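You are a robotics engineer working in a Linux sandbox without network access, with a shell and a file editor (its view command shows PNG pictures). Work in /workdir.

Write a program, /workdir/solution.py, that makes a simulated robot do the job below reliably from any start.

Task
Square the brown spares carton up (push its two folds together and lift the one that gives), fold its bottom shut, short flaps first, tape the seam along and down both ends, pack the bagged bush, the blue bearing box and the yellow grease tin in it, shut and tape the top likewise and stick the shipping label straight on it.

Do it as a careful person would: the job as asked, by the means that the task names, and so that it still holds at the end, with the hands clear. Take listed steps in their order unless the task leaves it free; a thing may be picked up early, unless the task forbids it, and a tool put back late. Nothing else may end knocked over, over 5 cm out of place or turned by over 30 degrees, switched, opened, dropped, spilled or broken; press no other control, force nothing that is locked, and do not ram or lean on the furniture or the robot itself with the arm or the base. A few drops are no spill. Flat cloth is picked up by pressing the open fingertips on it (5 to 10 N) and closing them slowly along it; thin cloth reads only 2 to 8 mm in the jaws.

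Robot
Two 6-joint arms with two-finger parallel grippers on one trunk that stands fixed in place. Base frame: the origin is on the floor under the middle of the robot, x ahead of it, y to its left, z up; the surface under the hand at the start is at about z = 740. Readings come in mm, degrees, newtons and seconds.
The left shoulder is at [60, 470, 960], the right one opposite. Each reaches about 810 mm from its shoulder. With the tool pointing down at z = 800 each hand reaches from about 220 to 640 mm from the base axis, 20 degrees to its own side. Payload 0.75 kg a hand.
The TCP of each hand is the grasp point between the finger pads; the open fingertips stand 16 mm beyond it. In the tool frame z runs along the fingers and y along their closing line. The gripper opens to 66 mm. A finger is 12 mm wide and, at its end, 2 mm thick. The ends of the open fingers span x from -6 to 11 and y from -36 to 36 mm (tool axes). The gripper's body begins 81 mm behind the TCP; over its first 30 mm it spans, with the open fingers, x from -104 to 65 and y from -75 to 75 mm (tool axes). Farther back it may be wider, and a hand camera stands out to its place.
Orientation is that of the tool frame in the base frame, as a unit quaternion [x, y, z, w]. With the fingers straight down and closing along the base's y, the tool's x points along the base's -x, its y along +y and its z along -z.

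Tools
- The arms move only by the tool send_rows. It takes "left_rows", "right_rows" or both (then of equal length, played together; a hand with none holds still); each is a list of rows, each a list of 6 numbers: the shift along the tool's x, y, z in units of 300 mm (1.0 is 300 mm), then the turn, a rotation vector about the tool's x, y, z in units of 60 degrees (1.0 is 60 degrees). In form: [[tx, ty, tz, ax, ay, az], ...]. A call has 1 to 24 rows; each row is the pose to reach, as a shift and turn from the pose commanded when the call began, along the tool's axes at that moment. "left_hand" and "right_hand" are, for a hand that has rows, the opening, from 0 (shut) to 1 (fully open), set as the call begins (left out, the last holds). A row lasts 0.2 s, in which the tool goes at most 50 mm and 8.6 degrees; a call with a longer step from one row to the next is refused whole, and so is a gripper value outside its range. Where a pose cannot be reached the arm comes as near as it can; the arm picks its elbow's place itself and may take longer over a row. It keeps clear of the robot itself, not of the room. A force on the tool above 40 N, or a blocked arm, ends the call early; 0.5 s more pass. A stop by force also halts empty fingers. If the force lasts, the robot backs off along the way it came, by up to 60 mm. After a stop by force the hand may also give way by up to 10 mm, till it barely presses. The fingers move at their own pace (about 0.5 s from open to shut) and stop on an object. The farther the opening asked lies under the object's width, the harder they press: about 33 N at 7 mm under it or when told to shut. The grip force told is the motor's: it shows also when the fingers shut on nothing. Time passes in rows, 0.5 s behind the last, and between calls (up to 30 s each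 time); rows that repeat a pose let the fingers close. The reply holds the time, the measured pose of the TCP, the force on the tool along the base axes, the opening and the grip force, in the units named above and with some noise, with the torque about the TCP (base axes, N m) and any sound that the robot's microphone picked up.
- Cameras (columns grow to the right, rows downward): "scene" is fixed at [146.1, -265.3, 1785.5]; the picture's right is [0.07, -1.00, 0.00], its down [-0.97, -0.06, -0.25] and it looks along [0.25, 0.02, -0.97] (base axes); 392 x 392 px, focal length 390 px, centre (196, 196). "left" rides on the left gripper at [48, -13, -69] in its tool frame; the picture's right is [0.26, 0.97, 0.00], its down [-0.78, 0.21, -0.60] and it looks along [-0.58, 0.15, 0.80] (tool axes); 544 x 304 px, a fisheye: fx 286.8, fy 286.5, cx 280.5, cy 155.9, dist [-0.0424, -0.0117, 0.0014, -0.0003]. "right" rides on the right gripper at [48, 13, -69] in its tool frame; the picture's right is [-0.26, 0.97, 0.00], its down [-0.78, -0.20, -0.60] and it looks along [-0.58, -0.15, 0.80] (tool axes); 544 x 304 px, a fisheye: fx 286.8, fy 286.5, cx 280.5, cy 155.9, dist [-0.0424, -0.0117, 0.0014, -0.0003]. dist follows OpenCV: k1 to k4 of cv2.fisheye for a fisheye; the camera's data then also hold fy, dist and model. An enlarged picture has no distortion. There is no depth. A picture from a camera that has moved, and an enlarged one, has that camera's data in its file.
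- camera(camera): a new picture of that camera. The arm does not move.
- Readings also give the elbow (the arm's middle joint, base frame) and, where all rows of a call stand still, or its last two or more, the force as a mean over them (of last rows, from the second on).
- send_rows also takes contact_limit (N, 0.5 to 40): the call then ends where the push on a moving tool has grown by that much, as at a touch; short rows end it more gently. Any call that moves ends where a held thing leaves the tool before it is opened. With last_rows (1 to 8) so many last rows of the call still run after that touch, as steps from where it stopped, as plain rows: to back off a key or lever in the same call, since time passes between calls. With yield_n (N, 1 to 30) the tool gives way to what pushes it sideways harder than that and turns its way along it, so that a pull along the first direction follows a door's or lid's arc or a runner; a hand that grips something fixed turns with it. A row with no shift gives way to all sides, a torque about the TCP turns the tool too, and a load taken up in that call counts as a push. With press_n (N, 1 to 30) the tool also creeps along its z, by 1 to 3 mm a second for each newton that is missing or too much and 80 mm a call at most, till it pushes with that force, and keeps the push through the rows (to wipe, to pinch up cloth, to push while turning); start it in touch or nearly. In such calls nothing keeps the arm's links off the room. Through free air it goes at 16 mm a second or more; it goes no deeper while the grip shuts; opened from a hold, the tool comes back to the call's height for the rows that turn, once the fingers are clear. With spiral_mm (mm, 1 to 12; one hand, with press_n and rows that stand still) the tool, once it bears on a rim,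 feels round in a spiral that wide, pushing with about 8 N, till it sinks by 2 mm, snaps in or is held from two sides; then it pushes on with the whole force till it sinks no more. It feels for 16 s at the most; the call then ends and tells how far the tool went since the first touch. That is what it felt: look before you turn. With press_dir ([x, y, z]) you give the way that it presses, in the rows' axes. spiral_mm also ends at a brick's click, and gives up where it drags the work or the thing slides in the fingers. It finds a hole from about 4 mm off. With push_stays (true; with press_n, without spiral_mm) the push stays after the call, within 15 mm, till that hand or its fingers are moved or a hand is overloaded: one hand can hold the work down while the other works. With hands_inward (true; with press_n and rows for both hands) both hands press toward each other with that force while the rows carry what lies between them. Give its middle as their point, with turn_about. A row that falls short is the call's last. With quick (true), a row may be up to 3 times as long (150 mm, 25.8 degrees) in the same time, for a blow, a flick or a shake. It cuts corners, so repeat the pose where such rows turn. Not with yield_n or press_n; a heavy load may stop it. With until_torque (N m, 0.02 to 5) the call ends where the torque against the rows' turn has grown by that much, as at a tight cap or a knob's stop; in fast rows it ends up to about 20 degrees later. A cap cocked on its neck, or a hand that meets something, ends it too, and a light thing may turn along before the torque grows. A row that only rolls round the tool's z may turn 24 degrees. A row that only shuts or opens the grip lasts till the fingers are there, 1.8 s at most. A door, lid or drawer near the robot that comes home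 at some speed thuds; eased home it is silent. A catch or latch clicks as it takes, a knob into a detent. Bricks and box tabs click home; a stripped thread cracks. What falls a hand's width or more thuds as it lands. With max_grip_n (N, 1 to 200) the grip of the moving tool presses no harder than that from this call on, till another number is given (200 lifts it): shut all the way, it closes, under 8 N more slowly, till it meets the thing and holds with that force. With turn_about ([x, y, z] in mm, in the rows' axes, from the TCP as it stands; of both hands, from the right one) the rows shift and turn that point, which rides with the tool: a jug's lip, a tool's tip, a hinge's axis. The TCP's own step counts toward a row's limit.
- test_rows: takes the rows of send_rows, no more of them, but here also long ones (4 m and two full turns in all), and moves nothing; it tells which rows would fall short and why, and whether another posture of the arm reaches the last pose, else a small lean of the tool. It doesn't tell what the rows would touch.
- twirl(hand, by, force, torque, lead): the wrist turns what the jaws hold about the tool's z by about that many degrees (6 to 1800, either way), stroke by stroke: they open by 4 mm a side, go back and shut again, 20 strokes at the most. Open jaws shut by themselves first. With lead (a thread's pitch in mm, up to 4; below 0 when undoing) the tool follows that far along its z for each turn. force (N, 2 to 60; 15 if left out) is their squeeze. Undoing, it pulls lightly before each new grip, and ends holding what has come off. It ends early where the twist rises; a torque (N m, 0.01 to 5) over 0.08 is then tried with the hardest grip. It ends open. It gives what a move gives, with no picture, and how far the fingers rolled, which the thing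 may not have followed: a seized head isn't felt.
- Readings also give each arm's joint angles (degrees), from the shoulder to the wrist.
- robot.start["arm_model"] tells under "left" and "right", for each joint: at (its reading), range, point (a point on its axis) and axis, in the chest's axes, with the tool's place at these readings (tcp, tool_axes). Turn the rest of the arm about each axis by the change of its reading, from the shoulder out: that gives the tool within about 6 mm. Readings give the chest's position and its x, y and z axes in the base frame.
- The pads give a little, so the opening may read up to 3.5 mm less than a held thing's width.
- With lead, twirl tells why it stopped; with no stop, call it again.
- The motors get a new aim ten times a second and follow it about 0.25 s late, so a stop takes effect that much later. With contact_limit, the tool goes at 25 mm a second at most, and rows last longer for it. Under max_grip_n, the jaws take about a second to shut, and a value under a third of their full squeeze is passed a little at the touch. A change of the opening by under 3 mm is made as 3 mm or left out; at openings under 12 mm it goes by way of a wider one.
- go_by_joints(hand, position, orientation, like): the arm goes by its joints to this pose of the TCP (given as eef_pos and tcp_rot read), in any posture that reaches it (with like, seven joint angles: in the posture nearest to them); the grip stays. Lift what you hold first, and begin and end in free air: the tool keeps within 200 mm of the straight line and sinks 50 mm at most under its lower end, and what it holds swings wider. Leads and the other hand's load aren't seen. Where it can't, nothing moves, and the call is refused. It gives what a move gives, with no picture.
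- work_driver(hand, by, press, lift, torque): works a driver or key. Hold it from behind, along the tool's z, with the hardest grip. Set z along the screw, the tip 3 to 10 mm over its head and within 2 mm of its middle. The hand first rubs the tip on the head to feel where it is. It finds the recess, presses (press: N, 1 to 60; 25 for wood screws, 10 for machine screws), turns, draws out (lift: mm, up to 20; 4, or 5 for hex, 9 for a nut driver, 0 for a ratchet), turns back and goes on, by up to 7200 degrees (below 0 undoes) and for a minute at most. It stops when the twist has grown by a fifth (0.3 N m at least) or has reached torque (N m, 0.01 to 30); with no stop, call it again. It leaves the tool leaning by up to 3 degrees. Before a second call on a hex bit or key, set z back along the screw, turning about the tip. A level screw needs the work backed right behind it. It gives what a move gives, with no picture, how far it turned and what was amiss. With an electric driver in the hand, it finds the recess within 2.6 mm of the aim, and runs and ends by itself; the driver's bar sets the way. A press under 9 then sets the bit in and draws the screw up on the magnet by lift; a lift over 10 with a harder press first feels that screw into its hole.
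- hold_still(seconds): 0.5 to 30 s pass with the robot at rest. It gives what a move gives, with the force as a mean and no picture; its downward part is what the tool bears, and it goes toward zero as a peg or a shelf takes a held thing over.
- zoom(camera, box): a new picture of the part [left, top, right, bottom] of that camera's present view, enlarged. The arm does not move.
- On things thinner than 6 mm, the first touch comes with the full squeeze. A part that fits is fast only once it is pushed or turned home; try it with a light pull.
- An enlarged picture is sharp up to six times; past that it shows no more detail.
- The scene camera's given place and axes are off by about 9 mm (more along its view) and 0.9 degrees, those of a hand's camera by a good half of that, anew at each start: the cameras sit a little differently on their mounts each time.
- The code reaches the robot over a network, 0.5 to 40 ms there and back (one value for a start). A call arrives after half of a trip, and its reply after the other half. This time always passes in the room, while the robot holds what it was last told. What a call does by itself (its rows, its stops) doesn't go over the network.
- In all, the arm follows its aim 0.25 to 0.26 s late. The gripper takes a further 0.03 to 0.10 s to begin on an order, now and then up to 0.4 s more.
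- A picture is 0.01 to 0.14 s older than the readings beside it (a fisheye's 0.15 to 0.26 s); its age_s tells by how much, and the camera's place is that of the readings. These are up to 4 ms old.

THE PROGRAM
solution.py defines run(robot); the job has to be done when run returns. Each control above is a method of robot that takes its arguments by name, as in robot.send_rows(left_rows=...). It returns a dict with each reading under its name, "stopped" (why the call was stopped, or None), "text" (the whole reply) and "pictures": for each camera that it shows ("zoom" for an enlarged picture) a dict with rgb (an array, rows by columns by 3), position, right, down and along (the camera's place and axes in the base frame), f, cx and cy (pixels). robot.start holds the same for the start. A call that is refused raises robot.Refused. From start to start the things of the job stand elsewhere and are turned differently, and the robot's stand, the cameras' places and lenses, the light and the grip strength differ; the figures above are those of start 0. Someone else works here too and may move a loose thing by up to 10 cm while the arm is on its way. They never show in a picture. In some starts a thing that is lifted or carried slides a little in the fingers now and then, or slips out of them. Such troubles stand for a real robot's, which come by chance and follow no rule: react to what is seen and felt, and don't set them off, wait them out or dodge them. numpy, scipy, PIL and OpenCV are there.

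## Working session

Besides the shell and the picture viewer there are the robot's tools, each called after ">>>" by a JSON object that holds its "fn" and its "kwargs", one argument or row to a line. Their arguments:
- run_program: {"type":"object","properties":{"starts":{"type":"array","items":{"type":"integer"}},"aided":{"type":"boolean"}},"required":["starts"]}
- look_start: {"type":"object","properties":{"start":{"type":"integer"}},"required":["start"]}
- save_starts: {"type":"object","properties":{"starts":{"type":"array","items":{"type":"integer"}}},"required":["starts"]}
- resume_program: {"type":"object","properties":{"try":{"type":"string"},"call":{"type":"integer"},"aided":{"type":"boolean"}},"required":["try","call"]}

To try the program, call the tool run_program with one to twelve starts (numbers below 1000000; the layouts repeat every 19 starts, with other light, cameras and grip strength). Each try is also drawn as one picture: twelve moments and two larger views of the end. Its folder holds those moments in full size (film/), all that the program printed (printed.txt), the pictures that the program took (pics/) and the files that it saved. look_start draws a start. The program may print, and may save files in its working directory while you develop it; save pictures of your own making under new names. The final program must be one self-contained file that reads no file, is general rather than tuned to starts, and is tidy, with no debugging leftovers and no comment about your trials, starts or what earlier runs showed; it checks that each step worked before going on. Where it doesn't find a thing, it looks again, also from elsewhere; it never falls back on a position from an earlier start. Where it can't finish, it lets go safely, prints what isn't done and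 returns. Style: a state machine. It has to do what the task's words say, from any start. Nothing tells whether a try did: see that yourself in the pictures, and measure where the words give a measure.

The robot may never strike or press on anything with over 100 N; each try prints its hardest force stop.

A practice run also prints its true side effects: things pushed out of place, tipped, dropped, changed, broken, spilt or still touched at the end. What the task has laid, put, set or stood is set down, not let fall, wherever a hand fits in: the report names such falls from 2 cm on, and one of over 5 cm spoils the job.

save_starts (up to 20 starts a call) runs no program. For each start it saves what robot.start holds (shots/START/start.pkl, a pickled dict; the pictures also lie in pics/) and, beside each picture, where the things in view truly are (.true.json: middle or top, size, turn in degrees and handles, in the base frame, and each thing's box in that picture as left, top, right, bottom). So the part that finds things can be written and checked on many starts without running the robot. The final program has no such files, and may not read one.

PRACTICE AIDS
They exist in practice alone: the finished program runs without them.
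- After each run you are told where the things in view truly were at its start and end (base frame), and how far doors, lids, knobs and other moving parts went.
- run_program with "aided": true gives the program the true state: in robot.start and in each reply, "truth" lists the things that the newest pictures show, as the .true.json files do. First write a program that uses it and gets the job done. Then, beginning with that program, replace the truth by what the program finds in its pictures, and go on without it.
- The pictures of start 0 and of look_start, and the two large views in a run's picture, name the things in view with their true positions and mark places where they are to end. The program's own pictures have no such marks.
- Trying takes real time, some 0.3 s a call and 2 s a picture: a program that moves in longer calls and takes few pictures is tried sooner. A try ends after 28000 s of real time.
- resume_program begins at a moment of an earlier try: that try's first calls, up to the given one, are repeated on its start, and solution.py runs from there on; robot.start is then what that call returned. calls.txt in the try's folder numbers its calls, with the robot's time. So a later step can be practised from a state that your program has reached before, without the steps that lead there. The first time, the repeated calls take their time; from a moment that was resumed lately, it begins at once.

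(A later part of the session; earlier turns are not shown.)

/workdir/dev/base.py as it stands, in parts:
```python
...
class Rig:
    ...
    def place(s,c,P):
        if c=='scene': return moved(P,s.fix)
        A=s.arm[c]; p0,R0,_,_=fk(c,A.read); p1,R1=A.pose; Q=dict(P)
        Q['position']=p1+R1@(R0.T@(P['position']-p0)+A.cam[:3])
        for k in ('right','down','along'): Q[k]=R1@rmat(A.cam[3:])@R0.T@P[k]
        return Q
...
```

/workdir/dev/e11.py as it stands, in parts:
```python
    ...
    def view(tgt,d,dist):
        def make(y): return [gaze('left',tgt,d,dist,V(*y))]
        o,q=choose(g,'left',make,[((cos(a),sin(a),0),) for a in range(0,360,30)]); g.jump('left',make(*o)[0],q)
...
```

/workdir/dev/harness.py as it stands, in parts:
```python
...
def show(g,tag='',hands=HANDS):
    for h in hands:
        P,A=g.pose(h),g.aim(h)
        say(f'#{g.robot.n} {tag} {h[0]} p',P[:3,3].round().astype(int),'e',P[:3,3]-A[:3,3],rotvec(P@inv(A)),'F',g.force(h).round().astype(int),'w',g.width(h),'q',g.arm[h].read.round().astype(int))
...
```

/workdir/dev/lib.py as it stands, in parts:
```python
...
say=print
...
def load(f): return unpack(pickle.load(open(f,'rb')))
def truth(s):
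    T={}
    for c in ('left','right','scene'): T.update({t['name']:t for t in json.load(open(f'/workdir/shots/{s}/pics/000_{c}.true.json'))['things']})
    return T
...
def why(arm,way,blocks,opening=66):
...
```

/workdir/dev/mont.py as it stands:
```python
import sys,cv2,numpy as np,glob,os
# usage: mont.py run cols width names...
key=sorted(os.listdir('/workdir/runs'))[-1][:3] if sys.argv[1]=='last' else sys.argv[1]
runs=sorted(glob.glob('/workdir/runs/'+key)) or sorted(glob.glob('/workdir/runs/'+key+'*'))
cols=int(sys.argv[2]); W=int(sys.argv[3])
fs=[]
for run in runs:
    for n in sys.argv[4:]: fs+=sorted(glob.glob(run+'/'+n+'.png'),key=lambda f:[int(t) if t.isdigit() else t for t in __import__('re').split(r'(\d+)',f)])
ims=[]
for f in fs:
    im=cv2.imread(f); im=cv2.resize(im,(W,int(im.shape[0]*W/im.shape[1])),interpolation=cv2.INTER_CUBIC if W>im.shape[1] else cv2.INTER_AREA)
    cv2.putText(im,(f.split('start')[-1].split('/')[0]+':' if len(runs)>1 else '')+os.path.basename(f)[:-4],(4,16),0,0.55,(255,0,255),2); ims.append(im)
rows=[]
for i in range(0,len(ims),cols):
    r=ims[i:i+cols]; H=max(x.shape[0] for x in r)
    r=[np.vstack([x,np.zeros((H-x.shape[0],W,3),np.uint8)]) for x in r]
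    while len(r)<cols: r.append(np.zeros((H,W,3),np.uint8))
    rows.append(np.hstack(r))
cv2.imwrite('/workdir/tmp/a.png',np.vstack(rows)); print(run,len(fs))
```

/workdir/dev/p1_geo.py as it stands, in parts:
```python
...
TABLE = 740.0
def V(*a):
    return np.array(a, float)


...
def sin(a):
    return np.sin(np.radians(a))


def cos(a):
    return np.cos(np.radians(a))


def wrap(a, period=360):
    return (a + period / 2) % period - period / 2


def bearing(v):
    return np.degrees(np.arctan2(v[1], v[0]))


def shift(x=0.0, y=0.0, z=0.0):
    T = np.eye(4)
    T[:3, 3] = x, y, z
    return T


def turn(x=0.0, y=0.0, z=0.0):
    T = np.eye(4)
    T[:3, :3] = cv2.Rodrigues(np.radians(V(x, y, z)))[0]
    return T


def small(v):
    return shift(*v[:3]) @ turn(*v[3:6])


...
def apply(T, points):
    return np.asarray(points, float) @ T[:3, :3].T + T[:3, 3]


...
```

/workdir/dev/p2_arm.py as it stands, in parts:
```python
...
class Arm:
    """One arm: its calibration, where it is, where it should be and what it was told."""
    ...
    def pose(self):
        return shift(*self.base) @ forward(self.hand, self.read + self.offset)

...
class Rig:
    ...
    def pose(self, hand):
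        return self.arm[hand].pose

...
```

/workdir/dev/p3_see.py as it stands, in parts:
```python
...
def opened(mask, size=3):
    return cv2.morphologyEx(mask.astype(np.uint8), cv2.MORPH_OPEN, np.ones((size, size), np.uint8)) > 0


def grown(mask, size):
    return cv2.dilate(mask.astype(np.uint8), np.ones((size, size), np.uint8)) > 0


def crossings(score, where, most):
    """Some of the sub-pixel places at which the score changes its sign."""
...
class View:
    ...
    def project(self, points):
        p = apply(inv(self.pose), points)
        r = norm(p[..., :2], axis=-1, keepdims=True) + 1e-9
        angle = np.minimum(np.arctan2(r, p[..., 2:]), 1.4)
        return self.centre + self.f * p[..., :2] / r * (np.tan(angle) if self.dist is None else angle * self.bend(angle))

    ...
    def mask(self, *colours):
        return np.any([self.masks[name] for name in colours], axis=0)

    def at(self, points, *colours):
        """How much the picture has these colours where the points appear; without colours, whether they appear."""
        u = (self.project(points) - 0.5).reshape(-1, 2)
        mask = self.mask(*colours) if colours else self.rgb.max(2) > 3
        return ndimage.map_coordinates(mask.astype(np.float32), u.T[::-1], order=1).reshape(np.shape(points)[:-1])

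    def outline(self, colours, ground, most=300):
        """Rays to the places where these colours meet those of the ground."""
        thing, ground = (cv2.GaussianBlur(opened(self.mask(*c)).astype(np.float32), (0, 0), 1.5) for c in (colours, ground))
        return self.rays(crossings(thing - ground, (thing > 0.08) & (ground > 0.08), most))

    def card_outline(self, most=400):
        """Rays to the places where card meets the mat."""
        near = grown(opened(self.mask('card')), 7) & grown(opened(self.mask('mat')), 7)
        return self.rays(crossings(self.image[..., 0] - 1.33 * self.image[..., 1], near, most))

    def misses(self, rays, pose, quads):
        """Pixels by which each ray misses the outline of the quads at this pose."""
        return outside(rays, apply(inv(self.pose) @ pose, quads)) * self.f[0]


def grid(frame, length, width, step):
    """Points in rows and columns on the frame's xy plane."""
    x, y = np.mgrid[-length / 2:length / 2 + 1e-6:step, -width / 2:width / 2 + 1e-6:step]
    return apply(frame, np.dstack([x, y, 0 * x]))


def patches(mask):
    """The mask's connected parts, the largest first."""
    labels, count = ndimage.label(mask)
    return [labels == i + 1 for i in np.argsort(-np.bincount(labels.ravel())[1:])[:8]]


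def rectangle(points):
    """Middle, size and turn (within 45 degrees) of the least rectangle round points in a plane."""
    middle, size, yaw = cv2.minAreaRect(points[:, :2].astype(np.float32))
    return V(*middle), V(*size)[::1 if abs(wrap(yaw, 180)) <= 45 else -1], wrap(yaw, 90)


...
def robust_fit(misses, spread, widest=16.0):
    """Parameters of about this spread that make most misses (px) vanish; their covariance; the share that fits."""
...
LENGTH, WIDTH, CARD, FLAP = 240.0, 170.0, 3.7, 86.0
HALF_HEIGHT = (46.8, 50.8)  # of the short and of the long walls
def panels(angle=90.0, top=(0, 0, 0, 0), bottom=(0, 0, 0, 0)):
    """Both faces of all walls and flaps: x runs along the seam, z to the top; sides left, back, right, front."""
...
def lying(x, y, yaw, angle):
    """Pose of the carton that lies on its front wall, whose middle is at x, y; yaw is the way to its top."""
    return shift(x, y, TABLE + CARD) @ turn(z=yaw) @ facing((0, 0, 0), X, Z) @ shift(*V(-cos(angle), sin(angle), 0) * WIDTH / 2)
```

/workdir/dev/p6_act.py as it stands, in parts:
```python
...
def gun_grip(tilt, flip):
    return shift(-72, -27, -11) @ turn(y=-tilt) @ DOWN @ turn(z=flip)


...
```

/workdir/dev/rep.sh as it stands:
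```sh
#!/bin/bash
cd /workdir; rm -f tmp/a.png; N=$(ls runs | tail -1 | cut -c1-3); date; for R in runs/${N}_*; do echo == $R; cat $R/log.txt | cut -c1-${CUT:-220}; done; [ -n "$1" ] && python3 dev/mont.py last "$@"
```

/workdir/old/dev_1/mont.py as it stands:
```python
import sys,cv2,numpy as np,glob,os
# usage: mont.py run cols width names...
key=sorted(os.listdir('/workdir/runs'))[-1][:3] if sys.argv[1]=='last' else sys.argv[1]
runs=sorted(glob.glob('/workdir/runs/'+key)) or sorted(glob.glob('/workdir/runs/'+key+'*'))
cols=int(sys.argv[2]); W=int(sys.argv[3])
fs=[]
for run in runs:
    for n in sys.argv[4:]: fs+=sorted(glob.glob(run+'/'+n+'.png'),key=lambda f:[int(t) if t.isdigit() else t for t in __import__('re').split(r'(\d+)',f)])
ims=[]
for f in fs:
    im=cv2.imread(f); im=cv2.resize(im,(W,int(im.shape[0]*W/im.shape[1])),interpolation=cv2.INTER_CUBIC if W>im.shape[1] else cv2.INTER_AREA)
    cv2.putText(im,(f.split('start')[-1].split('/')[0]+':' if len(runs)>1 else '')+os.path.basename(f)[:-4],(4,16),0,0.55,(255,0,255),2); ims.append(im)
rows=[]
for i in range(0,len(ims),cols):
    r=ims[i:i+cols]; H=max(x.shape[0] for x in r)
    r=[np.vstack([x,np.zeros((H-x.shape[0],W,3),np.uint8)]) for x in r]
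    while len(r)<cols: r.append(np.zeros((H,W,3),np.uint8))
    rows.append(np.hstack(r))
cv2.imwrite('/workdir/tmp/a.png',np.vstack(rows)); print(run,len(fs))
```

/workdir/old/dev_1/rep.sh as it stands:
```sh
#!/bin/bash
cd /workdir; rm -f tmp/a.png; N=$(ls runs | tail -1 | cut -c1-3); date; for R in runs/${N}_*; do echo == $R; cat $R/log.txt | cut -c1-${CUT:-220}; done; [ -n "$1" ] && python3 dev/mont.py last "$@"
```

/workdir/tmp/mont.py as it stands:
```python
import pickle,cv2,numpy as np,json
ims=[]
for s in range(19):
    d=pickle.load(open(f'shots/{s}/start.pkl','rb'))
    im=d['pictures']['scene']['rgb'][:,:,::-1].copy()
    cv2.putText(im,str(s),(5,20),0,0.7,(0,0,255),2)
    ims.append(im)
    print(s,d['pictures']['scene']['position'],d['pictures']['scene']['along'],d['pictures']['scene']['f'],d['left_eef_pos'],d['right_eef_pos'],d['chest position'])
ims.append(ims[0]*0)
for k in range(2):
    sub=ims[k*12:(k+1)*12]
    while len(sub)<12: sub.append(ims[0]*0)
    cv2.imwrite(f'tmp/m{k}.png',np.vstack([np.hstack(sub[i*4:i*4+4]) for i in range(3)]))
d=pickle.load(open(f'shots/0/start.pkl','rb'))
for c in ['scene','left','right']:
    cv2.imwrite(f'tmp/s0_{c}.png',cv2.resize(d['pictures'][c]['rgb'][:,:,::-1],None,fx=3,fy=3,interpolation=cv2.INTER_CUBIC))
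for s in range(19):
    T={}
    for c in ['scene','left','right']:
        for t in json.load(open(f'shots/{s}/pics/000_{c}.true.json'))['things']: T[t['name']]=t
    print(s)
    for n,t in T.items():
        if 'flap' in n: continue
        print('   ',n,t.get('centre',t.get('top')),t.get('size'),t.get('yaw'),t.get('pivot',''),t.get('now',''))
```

```bash
cd /workdir; CUT=260 dev/rep.sh 6 272 g0 g1 g2 pr zred zshi | grep -v CHOSE
```

```text
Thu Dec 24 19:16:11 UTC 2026
== runs/054_start1
CAL [ 405.2 -161.1  -20.5] cost 25 [(7, 2), (7, 2)] [ -0.9  -0.4   0.1   2.7   1.2  -1.7   0.7   1.   -1.2 -10.    5.2   3.3] [ 1.1 -0.2  0.4 -2.  -0.6  0.3 -0.  -0.5 -0.5 -1.2 -0.2 -0.5]
CHECKPOINT cal call 69 t 66.8
place [ 405.2 -161.1  -20.5]
#73 press r p [ 378 -243  769] e [-0.4 -0.8  2. ] [-0.  -0.2  0.4] F [-3 -2 23] w 65.1 q [ 35  28 110   2  41  56]
#75 dragged r p [ 348 -232  769] e [ 4.9 -5.9  2.3] [-0.1 -0.6 -0.1] F [ 3 -1  6] w 66.1 q [ 39  26 115   1  39  55]
want [-43.7  17.7   6. ] got [-31.3  10.3   2.1]
== runs/054_start10
CAL [ 468.6 -249.2   -0.7] cost 17 [(7, 2), (7, 2)] [-0.1  0.1 -0.2  1.7 -1.8 -2.1 -1.   0.3 -1.6  3.3  0.6  4. ] [ 0.3  0.  -0.1 -2.1  1.2 -4.   0.7  0.8 -0.8 -0.1  1.3 -1.7]
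CHECKPOINT cal call 65 t 63.6
place [ 468.6 -249.2   -0.7]
#69 press r p [ 471 -335  769] e [ 0.9 -0.5  1.8] [-0.  -0.1  0.8] F [-1  0 20] w 65.9 q [ 18  34 100   2  45  22]
#71 dragged r p [ 434 -324  769] e [ 3.6 -5.5  2.4] [ 0.1 -0.5 -1.3] F [4 0 7] w 65.9 q [ 21  29 109   2  40  21]
want [-48.9  14.6   6. ] got [-42.2  10.    2.9]
== runs/054_start12
CAL [ 273.7 -240.1    1. ] cost 33 [(6, 2), (7, 2)] [-0.5 -0.  -0.   3.6 -1.  -0.4 -1.   3.9  2.7  2.1  1.4 -1.9] [-1.6 -0.7  0.5  5.   1.  -2.1  0.2 -3.4 -1.6  0.7  3.4  2.9]
CHECKPOINT cal call 67 t 63.2
place [ 273.7 -240.1    1. ]
#71 press r p [ 278 -325  768] e [-0.6 -0.2  0.9] [-0.1  0.2  0.3] F [-3 -1 30] w 65.1 q [ 36  14 139  -5  26  35]
#73 dragged r p [ 314 -309  769] e [-4.6  1.1  1.5] [-0.2  0.7  2.2] F [-10  -4  25] w 65.5 q [ 34  19 130  -5  31  38]
want [48.9 14.7 -6. ] got [43.8 15.6 -4.9]
== runs/054_start14
CAL [ 398.7 -237.2   -8.7] cost 24 [(7, 2), (7, 2)] [-0.8 -0.7  0.6  2.7  0.5 -0.7  1.4  2.1 -0.7  5.6 -1.9 -4.3] [ 0.5 -0.1 -0.1 -0.5  0.6 -0.2  0.2 -0.9 -1.5 -4.8  1.5 -2.4]
CHECKPOINT cal call 68 t 67.5
place [ 398.7 -237.2   -8.7]
#72 press r p [ 388 -322  769] e [-0.8 -0.6  1.9] [ 0.1 -0.1  0.6] F [-2 -1 21] w 66.0 q [ 24  24 118   0  36  33]
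#74 dragged r p [ 363 -311  769] e [ 2.7 -4.2  1.8] [-0.1 -0.4  0.2] F [ 4 -2  5] w 66.0 q [ 28  22 123   0  34  31]
want [-37.5  15.9   6. ] got [-26.5  11.7   2.3]
== runs/054_start2
CAL [ 352.3 -198.3   -9.3] cost 27 [(7, 2), (7, 2)] [-0.4 -0.7  0.6  1.7 -0.5 -2.6 -0.7  0.7 -1.1  2.1  0.9 -5.8] [ 0.2 -0.4  0.3  0.4  0.7 -1.7  0.8 -0.7 -1.9 -6.2  2.   0.9]
Traceback (most recent call last):
  File "solution.py", line 1198, in run
    try: main(*begin(robot))
         ~~~~^^^^^^^^^^^^^^^
  File "solution.py", line 1272, in main
    o,_,q=choose(g.arm['right'],lambda:way,[()],[],48); travel(g,'right',way[0],q,[]); g.settle(['right']); kp(g.see('right'),'g0')
          ~~~~~~^^^^^^^^^^^^^^^^^^^^^^^^^^^^^^^^^^^^^^
  File "solution.py", line 757, in choose
    raise Trouble(f'the {arm.hand} arm finds no clear way to do it')
<run_path>.Trouble: the right arm finds no clear way to do it

== runs/054_start8
CAL [ 355.3 -272.3   13.1] cost 24 [(7, 2), (7, 2)] [-0.1 -0.3  0.  -0.   0.7  5.8  0.4  0.5 -0.6 -1.2 -6.3 -2.4] [ 0.6  0.3 -0.7 -0.6  0.1  7.   0.  -0.1 -0.8  6.1  3.  -5.5]
CHECKPOINT cal call 68 t 64.5
place [ 355.3 -272.3   13.1]
#72 press r p [ 376 -355  769] e [-1.7 -1.   2.3] [-0.1  0.1  1. ] F [-4 -2 25] w 65.6 q [ 19  21 124   0  35  -1]
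#74 dragged r p [ 392 -344  769] e [-0.7 -4.5  2.5] [-0.2  0.5  1.8] F [-10  -5  25] w 65.3 q [ 20  24 120   1  37   5]
want [23.4 16.6 -6. ] got [23.3 13.  -5.1]
/workdir/runs/054_start8 33
```

View /workdir/tmp/a.png

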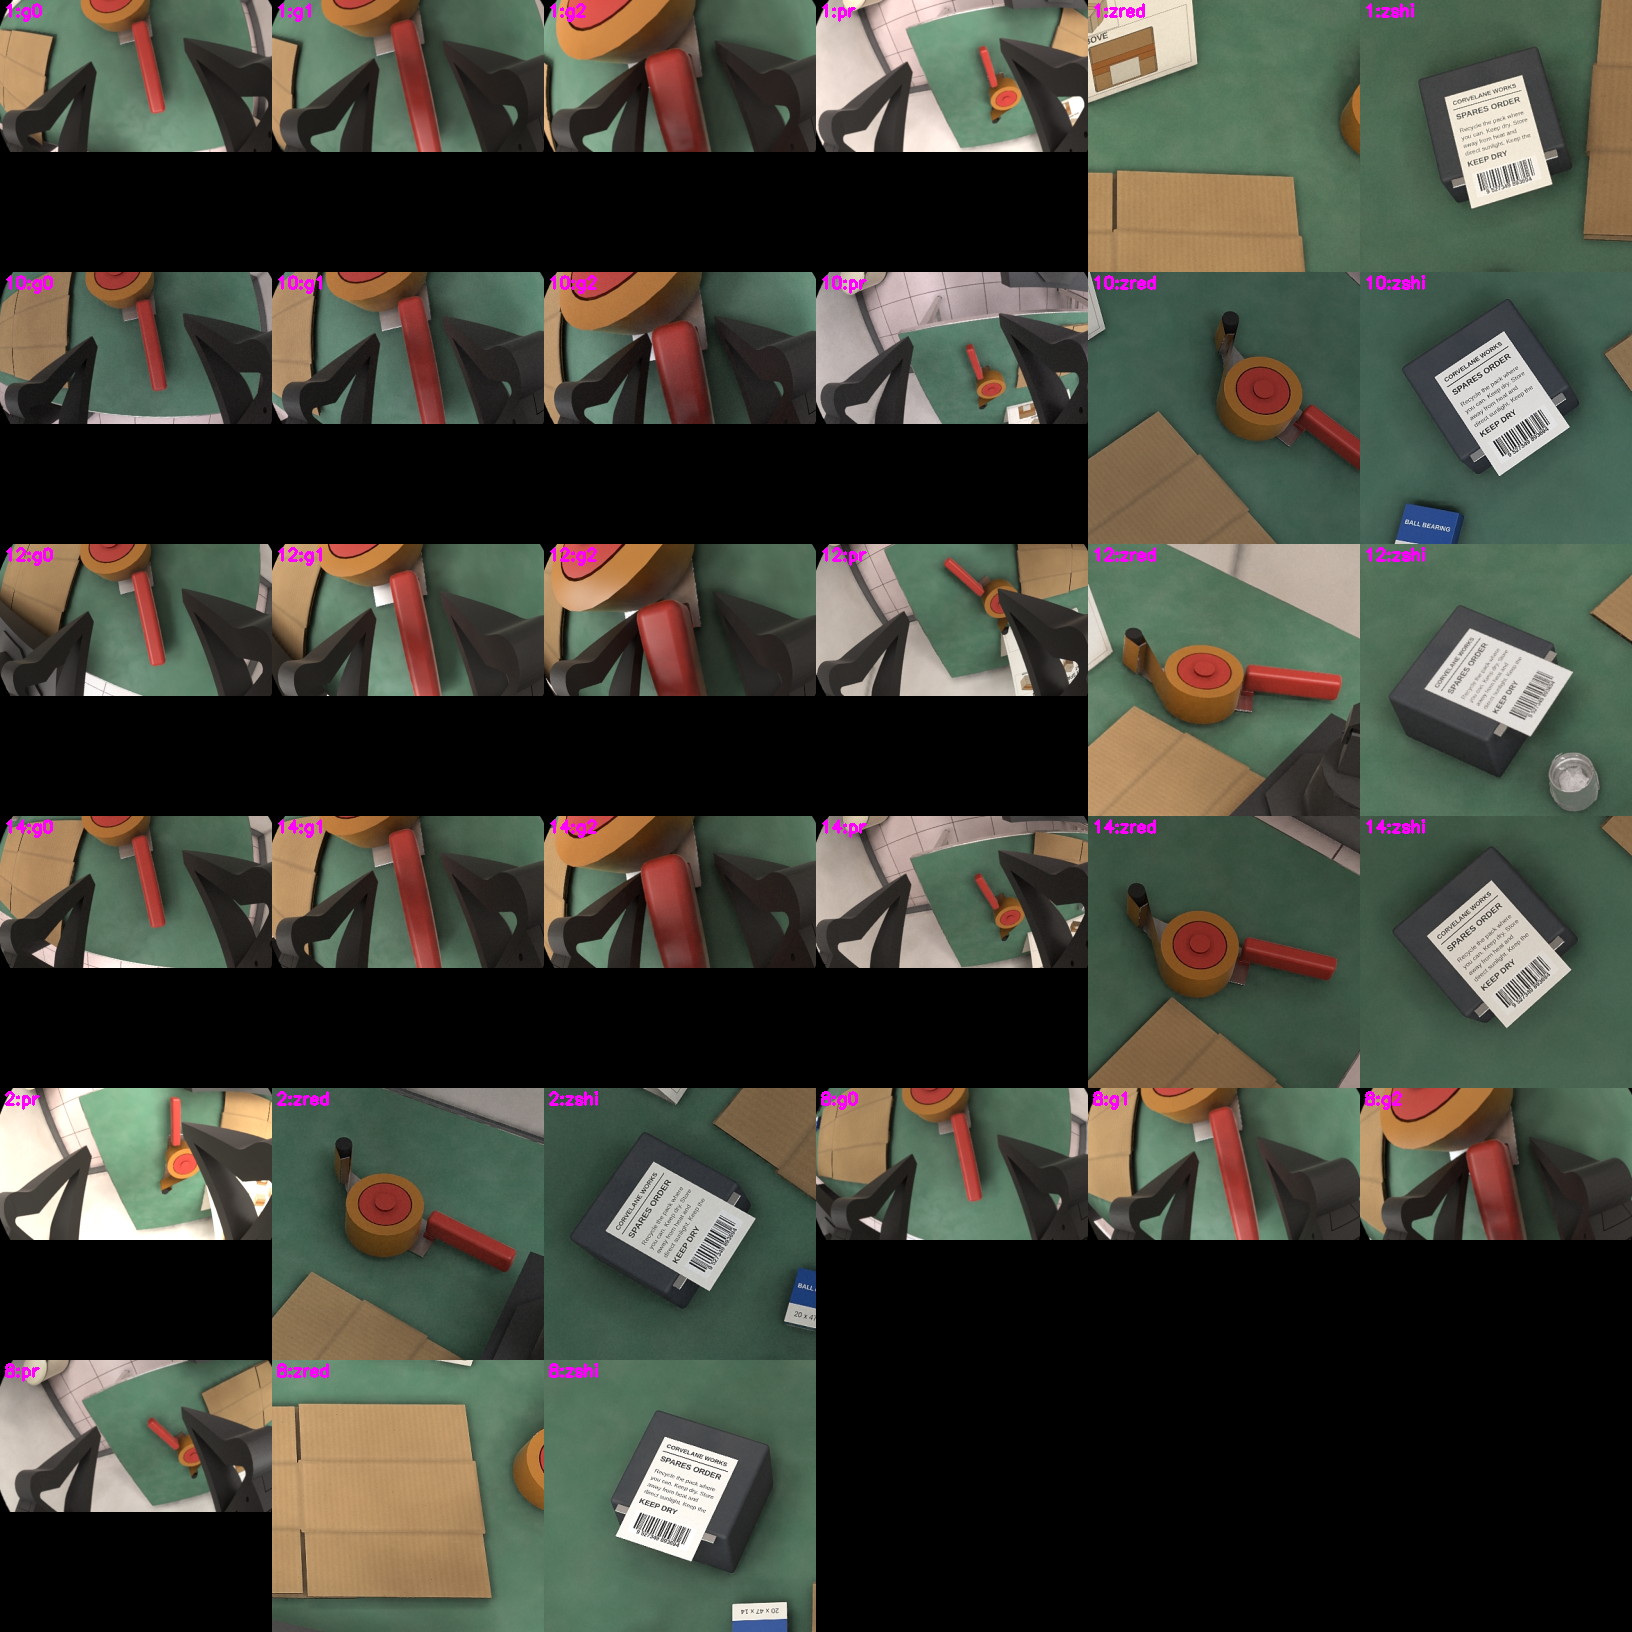

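```bash
cd /workdir; cat > dev/layouts.py <<'E'
import glob,pickle,re
def layouts():
    out={}
    for s in range(19):
        T=truth(s)
        for f in glob.glob(f'/workdir/runs/054_start{s}/*.pkl'):
            if f.split('/')[-1][0] in 'kp':
                for t in load(f).truth: T.setdefault(t['name'],t)
        out[s]=T
    return out
E
python3 - <<'E'
exec(open('/workdir/dev/lib.py').read()); exec(open('/workdir/dev/layouts.py').read())
L=layouts(); pickle.dump(L,open('dev/layouts.pkl','wb')); arm=Arm('right')
for s,T in L.items():
    t=T.get('red tape gun'); lf=T.get('carton leaflet')
    if not t: print(s,'no gun',lf and (lf['centre'],lf['size'])); continue
    G=shift(*t['centre'])@turn(z=t['yaw'])@shift(38,10); H=gun_grip(35,180)
    print(s,t['centre'][:2],t['yaw'],lf and (lf['centre'][:2],lf['size'],lf['yaw']),why(arm,[shift(z=100)@G@H,G@H],[],48))
E
```

```text
0 no gun ([740.0, -391.0, 873.0], [420.0, 193.0, 265.0])
1 [434.0, -643.0] 8.0 ([727.0, -214.0], [420.0, 193.0, 265.0], -86.0) room 31(b0@3/4) jolt 13 marg 42(q2@3) q5 26 q3 128 | room 31(b0@3/4) jolt 13 marg 38(q6@3) q5 26 q3 128
2 [351.0, -630.0] -7.0 ([643.0, -319.0], [420.0, 193.0, 265.0], -91.0) room -21(b1@3/4) jolt 24 marg 28(q3@2) q5 22 q3 148 | room -21(b1@3/4) jolt 24 marg 8(q6@3) q5 22 q3 148
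3 no gun None
4 [452.0, -519.0] 20.0 None room 31(b0@3/4) jolt 17 marg 42(q3@2) q5 24 q3 134 | room 31(b0@3/4) jolt 17 marg 29(q6@3) q5 24 q3 134
5 no gun None
6 no gun None
7 [449.0, -566.0] 10.0 None room 31(b0@3/4) jolt 19 marg 42(q3@2) q5 22 q3 134 | room 31(b0@3/4) jolt 19 marg 27(q6@3) q5 22 q3 134
8 [445.0, -677.0] 24.0 ([711.0, -316.0], [420.0, 193.0, 265.0], -89.0) room 31(b0@3/4) jolt 6 marg 36(q2@3) q5 38 q3 112 | room 31(b0@3/4) jolt 6 marg 36(q2@3) q5 38 q3 112
9 [348.0, -599.0] 13.0 ([691.0, -328.0], [420.0, 193.0, 265.0], -96.0) room -14(b1@3/4) jolt 16 marg 32(q3@2) q5 31 q3 145 | room -14(b1@3/4) jolt 16 marg 16(q6@3) q5 31 q3 145
10 [499.0, -666.0] 10.0 ([859.0, -350.0], [420.0, 193.0, 265.0], -90.0) room 31(b0@3/4) jolt 10 marg 36(q2@3) q5 27 q3 112 | room 31(b0@3/4) jolt 10 marg 36(q2@3) q5 27 q3 112
11 [489.0, -577.0] -6.0 None room 31(b0@3/4) jolt 38 marg 30(q4@3) q5 9 q3 131 | room 31(b0@3/4) jolt 38 marg 17(q6@3) q5 9 q3 131
12 [341.0, -632.0] 31.0 ([620.0, -392.0], [420.0, 193.0, 265.0], -91.0) room 31(b0@3/4) jolt 8 marg 43(q2@3) q5 40 q3 130 | room 31(b0@3/4) jolt 8 marg 30(q6@3) q5 40 q3 130
13 no gun None
14 [463.0, -631.0] 19.0 ([787.0, -298.0], [420.0, 193.0, 265.0], -92.0) room 31(b0@3/4) jolt 9 marg 39(q2@3) q5 31 q3 119 | room 31(b0@3/4) jolt 9 marg 39(q2@3) q5 31 q3 119
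15 no gun None
16 [460.0, -621.0] 30.0 None room 31(b0@3/4) jolt 7 marg 37(q2@3) q5 37 q3 115 | room 31(b0@3/4) jolt 7 marg 37(q2@3) q5 37 q3 115
17 [435.0, -604.0] 3.0 ([759.0, -300.0], [420.0, 193.0, 265.0], -90.0) room 31(b0@3/4) jolt 20 marg 41(q3@2) q5 21 q3 135 | room 31(b0@3/4) jolt 20 marg 25(q6@3) q5 21 q3 135
18 no gun ([723.0, -277.0, 873.0], [420.0, 193.0, 265.0])
```

```bash
cd /workdir; cat >> dev/p3_see.py <<'E'


def box_faces(low, high):
    """The six faces of a box between two corners."""
    corners = V(*itertools.product(*zip(low, high)))
    return corners[[[0, 1, 3, 2], [4, 5, 7, 6], [0, 1, 5, 4], [2, 3, 7, 6], [0, 2, 6, 4], [1, 3, 7, 5]]]


def drum_faces(radius, low, high):
    """Faces that cover an upright cylinder: overlapping strips across its ends, and its sides."""
    strips = [apply(turn(z=a), box_faces((-radius, -radius * 0.134, low), (radius, radius * 0.134, high))[[0, 1, 4, 5]])
              for a in range(0, 180, 15)]
    return np.vstack(strips)
E
cat > tmp/gm.py <<'E'
exec(open('/workdir/dev/lib.py').read())
D=[]
for f in sorted(glob.glob('runs/054_*/g[012].pkl')+glob.glob('runs/054_*/zred.pkl')+glob.glob('runs/054_*/pr.pkl')):
    v=load(f); t=[t for t in v.truth if 'gun' in t['name']]
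    if not t: continue
    t=t[0]; G=shift(*t['centre'])@turn(z=t['yaw'])@shift(38,10)
    D.append((f,v,G,v.outline(['red'],['mat','tape'],150),v.outline(['tape'],['mat'],80)))
def model(p):
    return np.vstack([drum_faces(p[0],p[1]-1,p[1]),box_faces((p[2],p[4]-p[5],p[6]),(p[3],p[4]+p[5],p[7]))]),drum_faces(p[8],p[9],p[10])
p=V(36,25,-190,-62,-27,11,-14,14,53,-22,25); P=[d[2] for d in D]
def res(d,G,m): return np.r_[d[1].misses(d[3],G,m[0]),d[1].misses(d[4],G,m[1])]*norm(G[:3,3]-d[1].pose[:3,3])/d[1].f[0]
use=[i for i,d in enumerate(D) if len(d[3])>60 and 'pr' not in d[0]]
for it in range(3):
    m=model(p)
    for i in use:
        d=D[i]; c,_,sh=robust_fit(lambda x:res(d,d[2]@small(x),m),(3,3,2,.5,.5,1),4); P[i]=d[2]@small(c)
        if it==2: print(d[0][9:],len(d[3]),len(d[4]),c,round(sh,2))
    f=least_squares(lambda p:np.concatenate([res(D[i],P[i],model(p)) for i in use]),p,loss='cauchy',f_scale=1,max_nfev=8); p=f.x; print(p)
ims=[]
for i in (1,2,3,9,12,13):
    f,v=D[i][:2]; im=v.rgb[:,:,::-1].copy()
    for k,c in (('red',(255,0,255)),('tape',(0,255,255)),('mat',(255,0,0))): im[v.mask(k)]=im[v.mask(k)]*0.5+V(*c)*0.5
    ims.append(cv2.resize(im,(544,304)))
cv2.imwrite('tmp/a.png',np.vstack([np.hstack(ims[:3]),np.hstack(ims[3:])]))
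E
time python3 tmp/gm.py
```

```text
[  36.2   25.2 -189.5  -61.7  -27.    11.   -13.7   13.8   52.9  -24.8   25.6]
[  36.3   25.3 -189.2  -61.5  -27.    11.   -13.8   13.7   53.   -24.8   25.6]
start1/g0.pkl 150 28 [-1.1  2.1 -1.4  0.1 -0.3 -0.1] 0.98
start1/g1.pkl 150 32 [-2.7  1.  -0.8 -0.  -0.1 -0.2] 0.93
start10/g0.pkl 150 41 [-7.3 -4.6 -2.2 -0.2 -0.3 -1.5] 0.98
start10/g1.pkl 136 21 [-7.8 -4.2 -2.3 -0.2 -0.1 -0.8] 1.0
start12/g0.pkl 150 3 [-7.7 -1.3  1.7  0.1  0.  -0.2] 0.98
start12/g1.pkl 142 0 [-8.8 -1.5  1.8  0.1 -0.  -0.2] 1.0
start12/zred.pkl 150 80 [-7.6  4.  -0.8  0.3 -0.3  0.1] 0.87
start14/g0.pkl 150 7 [ 0.   2.1 -0.2  0.2 -0.2 -0. ] 0.97
start14/g1.pkl 135 2 [ 1.4  0.8  0.6 -0.1  0.1  0.1] 0.96
start14/zred.pkl 150 80 [-3.5  3.4 -1.  -0.1 -0.3 -0. ] 0.92
start2/zred.pkl 150 80 [-5.1  1.6 -1.5 -0.5 -0.2 -0.2] 0.95
start8/g0.pkl 150 6 [ 2.   1.1 -1.2  0.1 -0.2  0.4] 0.99
start8/g1.pkl 148 1 [ 1.1  0.3  0.4  0.  -0.1  0.5] 1.0
start8/g2.pkl 114 0 [ 1.6  0.5 -0.7 -0.3 -0.   0.7] 1.0
[  36.3   25.4 -188.9  -61.3  -26.9   11.   -14.    13.7   53.1  -24.7   25.7]
real	0m12.870s
user	0m13.978s
sys	0m0.183s
```

View /workdir/tmp/a.png

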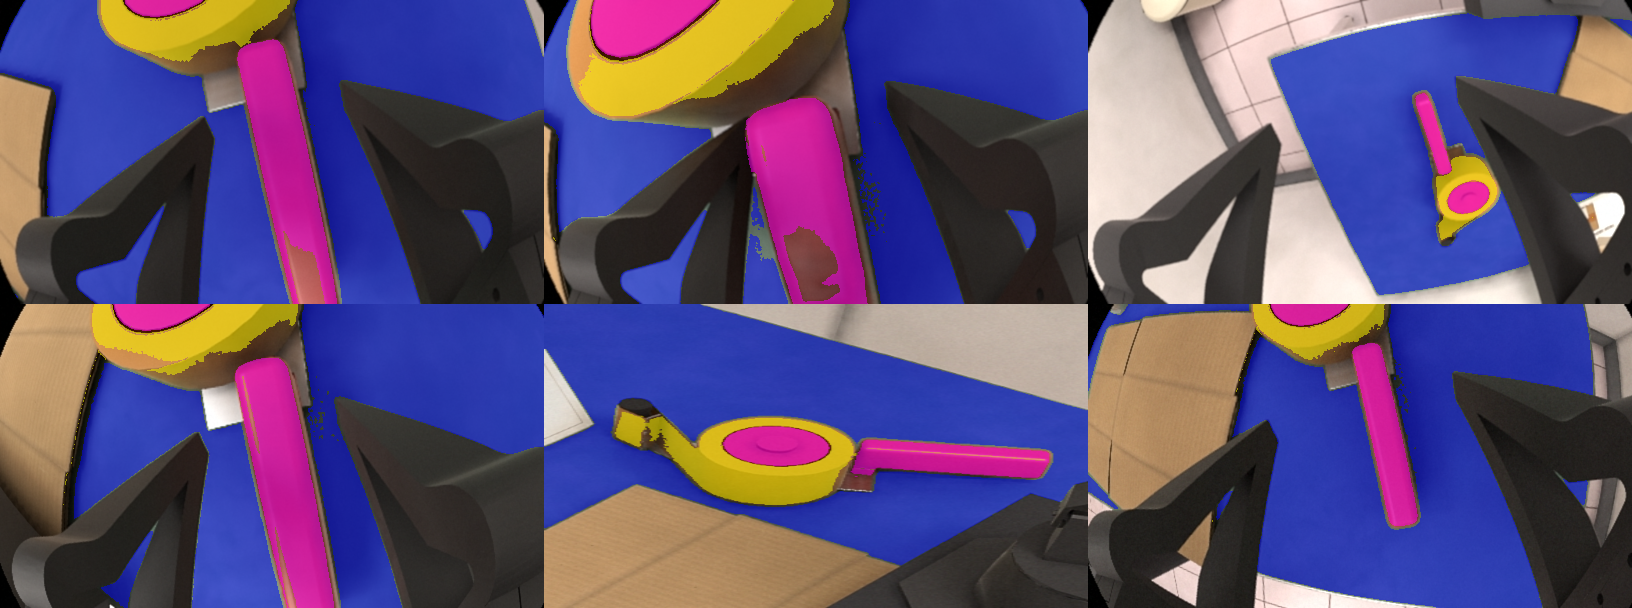

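```bash
cd /workdir; python3 - <<'E'
s=open('dev/p3_see.py').read()
a=s.index("    def outline("); b=s.index("    def card_outline")
s=s[:a]+'''    def outline(self, colours, ground=(), most=300):
        """Rays to the places where these colours meet those of the ground, or any other."""
        thing = opened(self.mask(*colours))
        ground = opened(self.mask(*ground)) if ground else ~ndimage.binary_fill_holes(thing)
        thing, ground = (cv2.GaussianBlur(mask.astype(np.float32), (0, 0), 1.5) for mask in (thing, ground))
        return self.rays(crossings(thing - ground, (thing > 0.08) & (ground > 0.08), most))

'''+s[b:]
open('dev/p3_see.py','w').write(s)
E
git -C /workdir status >/dev/null 2>&1; mv dev/p7_pack.py dev/p8_pack.py; mv dev/p6_act.py dev/p7_act.py; mv dev/p5_plan.py dev/p6_plan.py
cat > dev/p5_find.py <<'E'


# ---------------------------------------------------------------- finding things
# A stance is a pose on the table under the standing carton's middle: x across the seam, y along it to the left.
# The pose of a thing to pack lies under its middle, the label's in its middle with x away from the robot.
# The gun's lies in its roll's middle: x runs to the roller's end, z is up while it lies on the table.

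BOX, TIN, BUSH = 'blue bearing box', 'yellow grease tin', 'bagged bush'
ITEMS = {BOX: (52, 22), TIN: (50, 30), BUSH: (42, 40)}  # width, height
ITEM_COLOURS = {BOX: ('blue', 'pale'), TIN: ('yellow',), BUSH: ('pale',)}
LABEL, FEEDER_HEIGHT = V(114, 76), 75.0
GUN_LEVEL = TABLE + 29
GUN_RED = np.vstack([drum_faces(36.3, 24.4, 25.4), box_faces((-189, -38, -14), (-61.3, -16, 14))])  # hub and handle
ROOM = shift(450, -250, 0), 760, 1400  # where the table may be: middle, length, width


def level(x, y, z=TABLE, yaw=0.0):
    return shift(x, y, z) @ turn(z=yaw)


def heading(T):
    return bearing(T[:2, 0])


def share_in(values, inner, outer, step):
    """For each place of a grid, the mean of the values in a ring round it."""
    reach = int(outer / step)
    distance = np.hypot(*np.mgrid[-reach:reach + 1, -reach:reach + 1]) * step
    ring = (distance >= inner) & (distance <= outer)
    return cv2.filter2D(values, -1, ring / ring.sum(), borderType=cv2.BORDER_CONSTANT)


def find_table(views):
    """The table's outline, from the mat that these pictures show."""
    points = grid(shift(z=TABLE) @ ROOM[0], *ROOM[1:], 8)
    mat = opened(np.any([view.at(points, 'mat') > 0.5 for view in views], axis=0))
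    mat &= patches(grown(mat, 7))[0]
    return cv2.convexHull(points[mat][:, :2].astype(np.float32))[:, 0].astype(float)


def inside(outline, points):
    """How far each point lies inside a convex outline."""
    along = np.roll(outline, -1, 0) - outline
    inward = np.c_[-along[:, 1], along[:, 0]] / norm(along, axis=1, keepdims=True)
    return (np.asarray(points)[..., :2] @ inward.T - (outline * inward).sum(1)).min(-1)


def find_leaflet(view, label):
    """The foot of the white leaflet behind the carton, as points from right to left."""
    points = grid(level(700, -300), 440, 800, 5)
    white = opened(view.at(points, 'white', 'pale') > 0.5, 5) & (norm(view.project(points) - view.project(label[:3, 3]), axis=2) > 36)
    large = np.any([part for part in patches(white) if part.sum() > 500] + [white & False], axis=0)
    strips = [points[large & (np.abs(points[..., 1] - y) < 30)] for y in range(-660, 60, 60)]
    return [V(strip[:, 0].min(), y) for strip, y in zip(strips, range(-660, 60, 60)) if len(strip)]


def spot_item(view, name, points, allowed, ground='mat'):
    """The place in a grid (3 mm apart) that looks most like the thing; None if none does."""
    radius = ITEMS[name][0] / 2
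    within = {colour: share_in(view.at(points, colour), 0, radius - 3, 3) for colour in ('blue', 'yellow', 'pale', ground)}
    around = {colour: share_in(view.at(points, colour), radius + 9, radius + 20, 3) for colour in ('blue', 'pale', ground)}
    own = {BOX: np.minimum(within['blue'] * 2.5, within['blue'] + within['pale']), TIN: within['yellow'],
           BUSH: within['pale'] - 3 * (within['blue'] + within['yellow'] + around['blue']) - 2 * around['pale']}[name]
    score = (own - within[ground]) * allowed * (around[ground] > 0.25)
    best = points.reshape(-1, 3)[score.argmax()]
    near = (score > score.max() - 0.1) & (norm(points - best, axis=2) < radius)
    return points[near].mean(0) if score.max() > 0.35 else None


def find_item(view, name, table):
    width, height = ITEMS[name]
    points = grid(shift(z=TABLE + height / 2) @ ROOM[0], *ROOM[1:], 3)
    spot = spot_item(view, name, points, inside(table, points) > 5)
    if spot is None:
        return None
    half, rays = width / 2, view.outline(ITEM_COLOURS[name], ['mat'], 3000)
    towards = apply(inv(view.pose), spot)
    rays = rays[norm(np.cross(rays, towards), axis=1) < half + 22][:150]
    shape = box_faces((-half, -half, 0), (half, half, height)) if name == BOX else drum_faces(half, 0, height)
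    if len(rays) < 20:
        return level(*spot[:2])
    fits = []
    for yaw in (0, 30, 60) if name == BOX else (0,):
        change, _, share = robust_fit(lambda v: view.misses(rays, level(*spot[:2] + v[:2], TABLE, yaw + v[2]), shape) - v[3],
                                      (6, 6, 20 if name == BOX else 0.01, 1))
        fits.append((share, level(*spot[:2] + change[:2], TABLE, yaw + change[2])))
    share, pose = max(fits, key=lambda fit: fit[0])
    return pose if share > 0.35 else level(*spot[:2])


def find_gun(view, table):
    points = grid(shift(z=GUN_LEVEL + 25) @ ROOM[0], *ROOM[1:], 4)
    score = share_in(view.at(points, 'red'), 0, 34, 4) * (inside(table, points) > 0)
    score *= share_in(view.at(points, 'tape', 'yellow', 'card'), 39, 51, 4) > 0.25
    if score.max() < 0.5:
        return None
    hub = points.reshape(-1, 3)[score.argmax(), :2]
    handle = grid(shift(-120, -27, 5), 110, 16, 4)
    share, yaw = max((view.at(apply(level(*hub, GUN_LEVEL, yaw), handle), 'red').mean(), yaw) for yaw in range(-180, 180, 3))
    if share < 0.4:
        return None
    rays = view.outline(['red'], ['mat', 'tape', 'yellow'], 200)
    change, _, share = robust_fit(lambda v: view.misses(rays, level(*hub + v[:2], GUN_LEVEL, yaw + v[2]), GUN_RED) - v[3], (8, 8, 5, 0.7))
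    return level(*hub + change[:2], GUN_LEVEL, yaw + change[2]) if share > 0.4 else None


def gun_in_hand(view, tool, grip):
    """The hand's pose on the gun, from the red parts that its camera shows; None if the gun is not there."""
    rays = view.outline(['red'], most=250)
    if len(rays) < 100:
        return None
    change, _, share = robust_fit(lambda v: view.misses(rays, tool @ small(v) @ inv(grip), GUN_RED), (4, 1.5, 4, 1.5, 8, 1.5), 24)
    return grip @ inv(small(change)) if share > 0.3 else None


def find_label(view, frame, length, width):
    """The label, where it lies in the xy plane of the frame."""
    for step in (3, 1):
        points = grid(np.eye(4), length, width, step)
        white = ndimage.binary_fill_holes(opened(grown(view.at(apply(frame, points), 'white') > 0.4, 3), 1))
        found = [rectangle(points[part]) for part in patches(opened(white, 24 // step))]
        found = [(middle, yaw + 90 * (size[0] < size[1])) for middle, size, yaw in found
                 if np.abs(np.sort(size)[::-1] - 2 * step - LABEL).max() < 6 + 3 * step]
        if not found:
            return None
        frame, length, width = frame @ level(*found[0][0], 0, wrap(found[0][1], 180)), 160, 120
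    return frame


def find_tube(view, place, angles):
    """x, y, yaw and corner angle of the carton that lies near this place; None if it is not seen."""
    rays, fits = view.card_outline(), []
    for angle in angles:
        guess = V(*place[:3], angle)
        change, _, share = robust_fit(lambda v: view.misses(rays, lying(*guess + v), panels(angle + v[3])), (25, 25, 6, 15), 30)
        fits.append((share, guess + change))
    share, found = max(fits, key=lambda fit: fit[0])
    return found if share > 0.55 and len(rays) > 100 else None


def find_stance(view, guess, top, folds):
    """The stance of the carton that stands near the guess with its upper flaps at about these folds, or None."""
    lower = (0 if top > 150 else 90,) * 4
    rays, loose = view.card_outline(), np.where(np.less(folds, 45), 6, 0.01)

    def fit(start):
        def misses(v):
            body = start @ level(*v[:2], top - CARD - HALF_HEIGHT[1], 90 + v[2])
            return view.misses(rays, body, panels(90 + v[3], folds + v[4:], lower))
        change, _, share = robust_fit(misses, (25, 25, 10, 3, *loose), 30)
        return share, start @ level(*change[:2], 0, change[2])

    if len(rays) < 100:
        return None
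    share, stance = fit(guess)
    if share < 0.7:
        share, stance = max([(share, stance)] + [fit(guess @ level(70 * cos(a), 70 * sin(a), 0, yaw))
                                                 for a in range(0, 360, 60) for yaw in (-15, 15)], key=lambda entry: entry[0])
    say('   STANCE', stance[:2, 3], round(heading(stance), 1), 'share %.2f' % share, len(rays))  # DEV
    return stance if share > 0.5 else None
E
cat > tmp/ft.py <<'E'
exec(open('/workdir/dev/lib.py').read())
def err(P,t,per=360): return 'none' if P is None else '%s %.0f'%((P[:2,3]-t['centre'][:2]).round().astype(int),wrap(heading(P)-t.get('yaw',0),per))
for d in sorted(glob.glob('runs/054_*')):
    vs={f.split('/')[-1][:-4]:load(f) for f in glob.glob(d+'/[kpzg]*.pkl')}; T={}
    for v in vs.values(): T.update({t['name']:t for t in v.truth})
    t0=time.time(); table=find_table([vs[k] for k in ('ps','pl','pr')]); print(d,table.min(0),table.max(0),round(time.time()-t0,1))
    for n in ITEMS:
        t0=time.time(); print('  ',n[:5],[k+':'+err(find_item(vs[k],n,table),T[n],90 if n==BOX else 1e-3) for k in ('ps','z'+n[:3],'pl','k03l','k06l') if k in vs],round(time.time()-t0,1))
    t=T['red tape gun']; t=dict(t,centre=(shift(*t['centre'])@turn(z=t['yaw'])@shift(38,10))[:3,3])
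    print('   gun',[k+':'+err(find_gun(vs[k],table),t) for k in ('ps','zred','pr','g0') if k in vs])
    t=T['shipping label']; t=dict(t,yaw=t['yaw']+90); R=[find_label(vs[k],shift(z=815)@ROOM[0],*ROOM[1:]) for k in ('ps','zshi','pl')]
    print('   label',[err(r,t) for r in R])
    lf=T.get('carton leaflet'); print('   leaf',lf and lf['centre'],*[p.astype(int) for p in find_leaflet(vs['ps'],shift(*t['centre']))])
E
python3 tmp/ft.py
```

```text
runs/054_start1 [ 190. -870.] [830. 314.] 0.1
   blue  ['ps:[-2 -1] 0', 'zblu:[-2 -1] 1', 'pl:none', 'k03l:none', 'k06l:[ 1 -4] 1'] 1.5
   yello ['ps:[-2 -2] -0', 'zyel:[1 0] -0', 'pl:[  6 -20] -0', 'k03l:none', 'k06l:none'] 1.3
   bagge ['ps:[-4 -3] -0', 'zbag:[-4 -3] 0', 'pl:none', 'k03l:[ 355 -297] -0', 'k06l:[ 108 -160] 0'] 1.4
   gun ['ps:none', 'zred:none', 'pr:[1 1] 0', 'g0:none']
   label ['[-3  0] 1', '[-3  0] 1', 'none']
   leaf [727.0, -214.0, 873.0] [ 880 -540] [ 715 -480] [ 645 -420] [ 645 -360] [ 635 -300] [ 630 -240] [ 630 -180] [ 620 -120] [615 -60] [615   0]
runs/054_start10 [ 278. -926.] [830. 258.] 0.1
   blue  ['ps:[ 4 -6] -1', 'zblu:[ 4 -6] -1', 'pl:none', 'k03l:none', 'k06l:[ 0 24] 2'] 1.5
   yello ['ps:[ 5 -4] 0', 'zyel:[ 3 -5] 0', 'pl:[ 10 -15] -0', 'k03l:none', 'k06l:none'] 1.3
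   bagge ['ps:[ 3 -5] 0', 'zbag:[ 2 -5] 0', 'pl:[ 3 -3] -0', 'k03l:none', 'k06l:[ 2 21] 0'] 1.4
   gun ['ps:[-8 -4] -1', 'zred:[-8 -3] -1', 'pr:[-8 -7] -1', 'g0:none']
   label ['[ 3 -6] 0', '[ 2 -6] 0', 'none']
   leaf [859.0, -350.0, 873.0] [ 895 -660] [ 775 -600] [ 760 -540] [ 840 -480] [ 760 -420] [ 760 -360] [ 765 -300] [ 765 -240] [ 765 -180]
runs/054_start12 [ 134. -878.] [814. 314.] 0.1
   blue  ['ps:[-2 -2] 1', 'zblu:[-2 -1] 0', 'pl:none', 'k03l:none', 'k06l:none'] 1.3
   yello ['ps:[ 8 -2] 0', 'zyel:[ 7 -1] -0', 'pl:[  7 -11] -0', 'k03l:none', 'k06l:none'] 1.2
   bagge ['ps:[-2 -2] 0', 'zbag:[-3 -1] 0', 'pl:none', 'k03l:[ 245 -347] -0', 'k06l:[ 83 -44] 0'] 1.4
   gun ['ps:[-8  1] -1', 'zred:[-9  0] -0', 'pr:none', 'g0:none']
   label ['[-2  0] -1', '[-2 -1] -2', '[ 3 -1] -1']
   leaf [620.0, -392.0, 873.0] [ 550 -660] [ 515 -600] [ 515 -540] [ 520 -480] [ 520 -420] [ 520 -360] [ 520 -300] [ 525 -240] [ 525 -180] [ 820 -120] [825 -60] [825   0]
runs/054_start14 [ 238. -870.] [830. 314.] 0.1
   blue  ['ps:[-3  0] -1', 'zblu:[-3  0] 0', 'pl:[0 2] -1', 'k03l:none', 'k06l:none'] 1.5
   yello ['ps:[-1  2] -0', 'zyel:[-3  0] -0', 'pl:[-1 -9] 0', 'k03l:none', 'k06l:none'] 1.3
   bagge ['ps:[-3 -1] 0', 'zbag:[-3  0] -0', 'pl:[-19  26] 0', 'k03l:[ 218 -495] -0', 'k06l:[  3 -12] -0'] 1.3
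   gun ['ps:[-4  3] -0', 'zred:[-5  3] -0', 'pr:[4 2] 0', 'g0:none']
   label ['[-2  0] 0', '[-2  0] 0', 'none']
   leaf [787.0, -298.0, 873.0] [ 820 -600] [ 700 -540] [ 680 -480] [ 760 -420] [ 690 -360] [ 690 -300] [ 690 -240] [ 695 -180] [ 695 -120] [695 -60]
runs/054_start2 [ 134. -870.] [830. 314.] 0.1
   blue  ['ps:[0 1] -2', 'zblu:[-1  1] -1', 'pl:[-1  3] -1', 'k03l:none', 'k06l:[ 1 -3] -1'] 1.5
   yello ['ps:[3 1] 0', 'zyel:[0 1] 0', 'pl:[  4 -10] 0', 'k03l:none', 'k06l:none'] 1.6
   bagge ['ps:[0 0] 0', 'zbag:[-1  1] -0', 'pl:[ 0 -3] -0', 'k03l:none', 'k06l:[ 235 -249] 0'] 1.3
   gun ['ps:[-5  4] -0', 'zred:[-5  4] -0', 'pr:[2 3] 1']
   label ['[0 1] -0', '[0 1] -0', 'none']
   leaf [643.0, -319.0, 873.0] [ 695 -660] [ 605 -600] [ 540 -540] [ 540 -480] [ 595 -420] [ 545 -360] [ 545 -300] [ 550 -240] [ 550 -180] [ 550 -120]
runs/054_start8 [ 190. -918.] [830. 266.] 0.0
   blue  ['ps:[0 1] 1', 'zblu:[-1  2] 1', 'pl:none', 'k03l:none', 'k06l:none'] 1.2
   yello ['ps:[2 8] 0', 'zyel:[1 6] -0', 'pl:none', 'k03l:none', 'k06l:none'] 1.3
   bagge ['ps:[-1  0] 0', 'zbag:[-2  0] 0', 'pl:[ 4 16] -0', 'k03l:none', 'k06l:[ 485 -716] 0'] 1.3
   gun ['ps:none', 'zred:none', 'pr:[1 2] 1', 'g0:none']
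   label ['[-1  3] 0', '[-1  3] 1', 'none']
   leaf [711.0, -316.0, 873.0] [ 870 -600] [ 625 -540] [ 625 -480] [ 715 -420] [ 620 -360] [ 620 -300] [ 615 -240] [ 615 -180] [ 615 -120] [730 -60] [880   0]
```

```bash
cd /workdir; cat > tmp/vw.py <<'E'
exec(open('/workdir/dev/lib.py').read())
ims=[]
for f in sys.argv[1:]:
    v=load('runs/'+f+'.pkl'); 
    if not hasattr(v,'balance'): v.balance=V(1.35,1,1.28)
    im=v.rgb[:,:,::-1].copy(); m=np.zeros_like(im)
    for k,c in (('mat',(0,90,0)),('card',(40,90,140)),('red',(0,0,255)),('tape',(0,140,255)),('yellow',(0,255,255)),('blue',(255,0,0)),('pale',(170,170,170)),('white',(255,255,255))): m[v.mask(k)]=c
    ims.append(np.vstack([cv2.resize(x,(400,224)) for x in (im,m)]))
while len(ims)%4: ims.append(ims[0]*0)
cv2.imwrite('tmp/a.png',np.vstack([np.hstack(ims[i:i+4]) for i in range(0,len(ims),4)]))
E
python3 tmp/vw.py 054_start1/pl 054_start14/pl 054_start1/k03l 054_start12/k06l 051_start13/h_yelr 050_start13/w 050_start13/v 050_start13/r2
```

```text
(no output)
```

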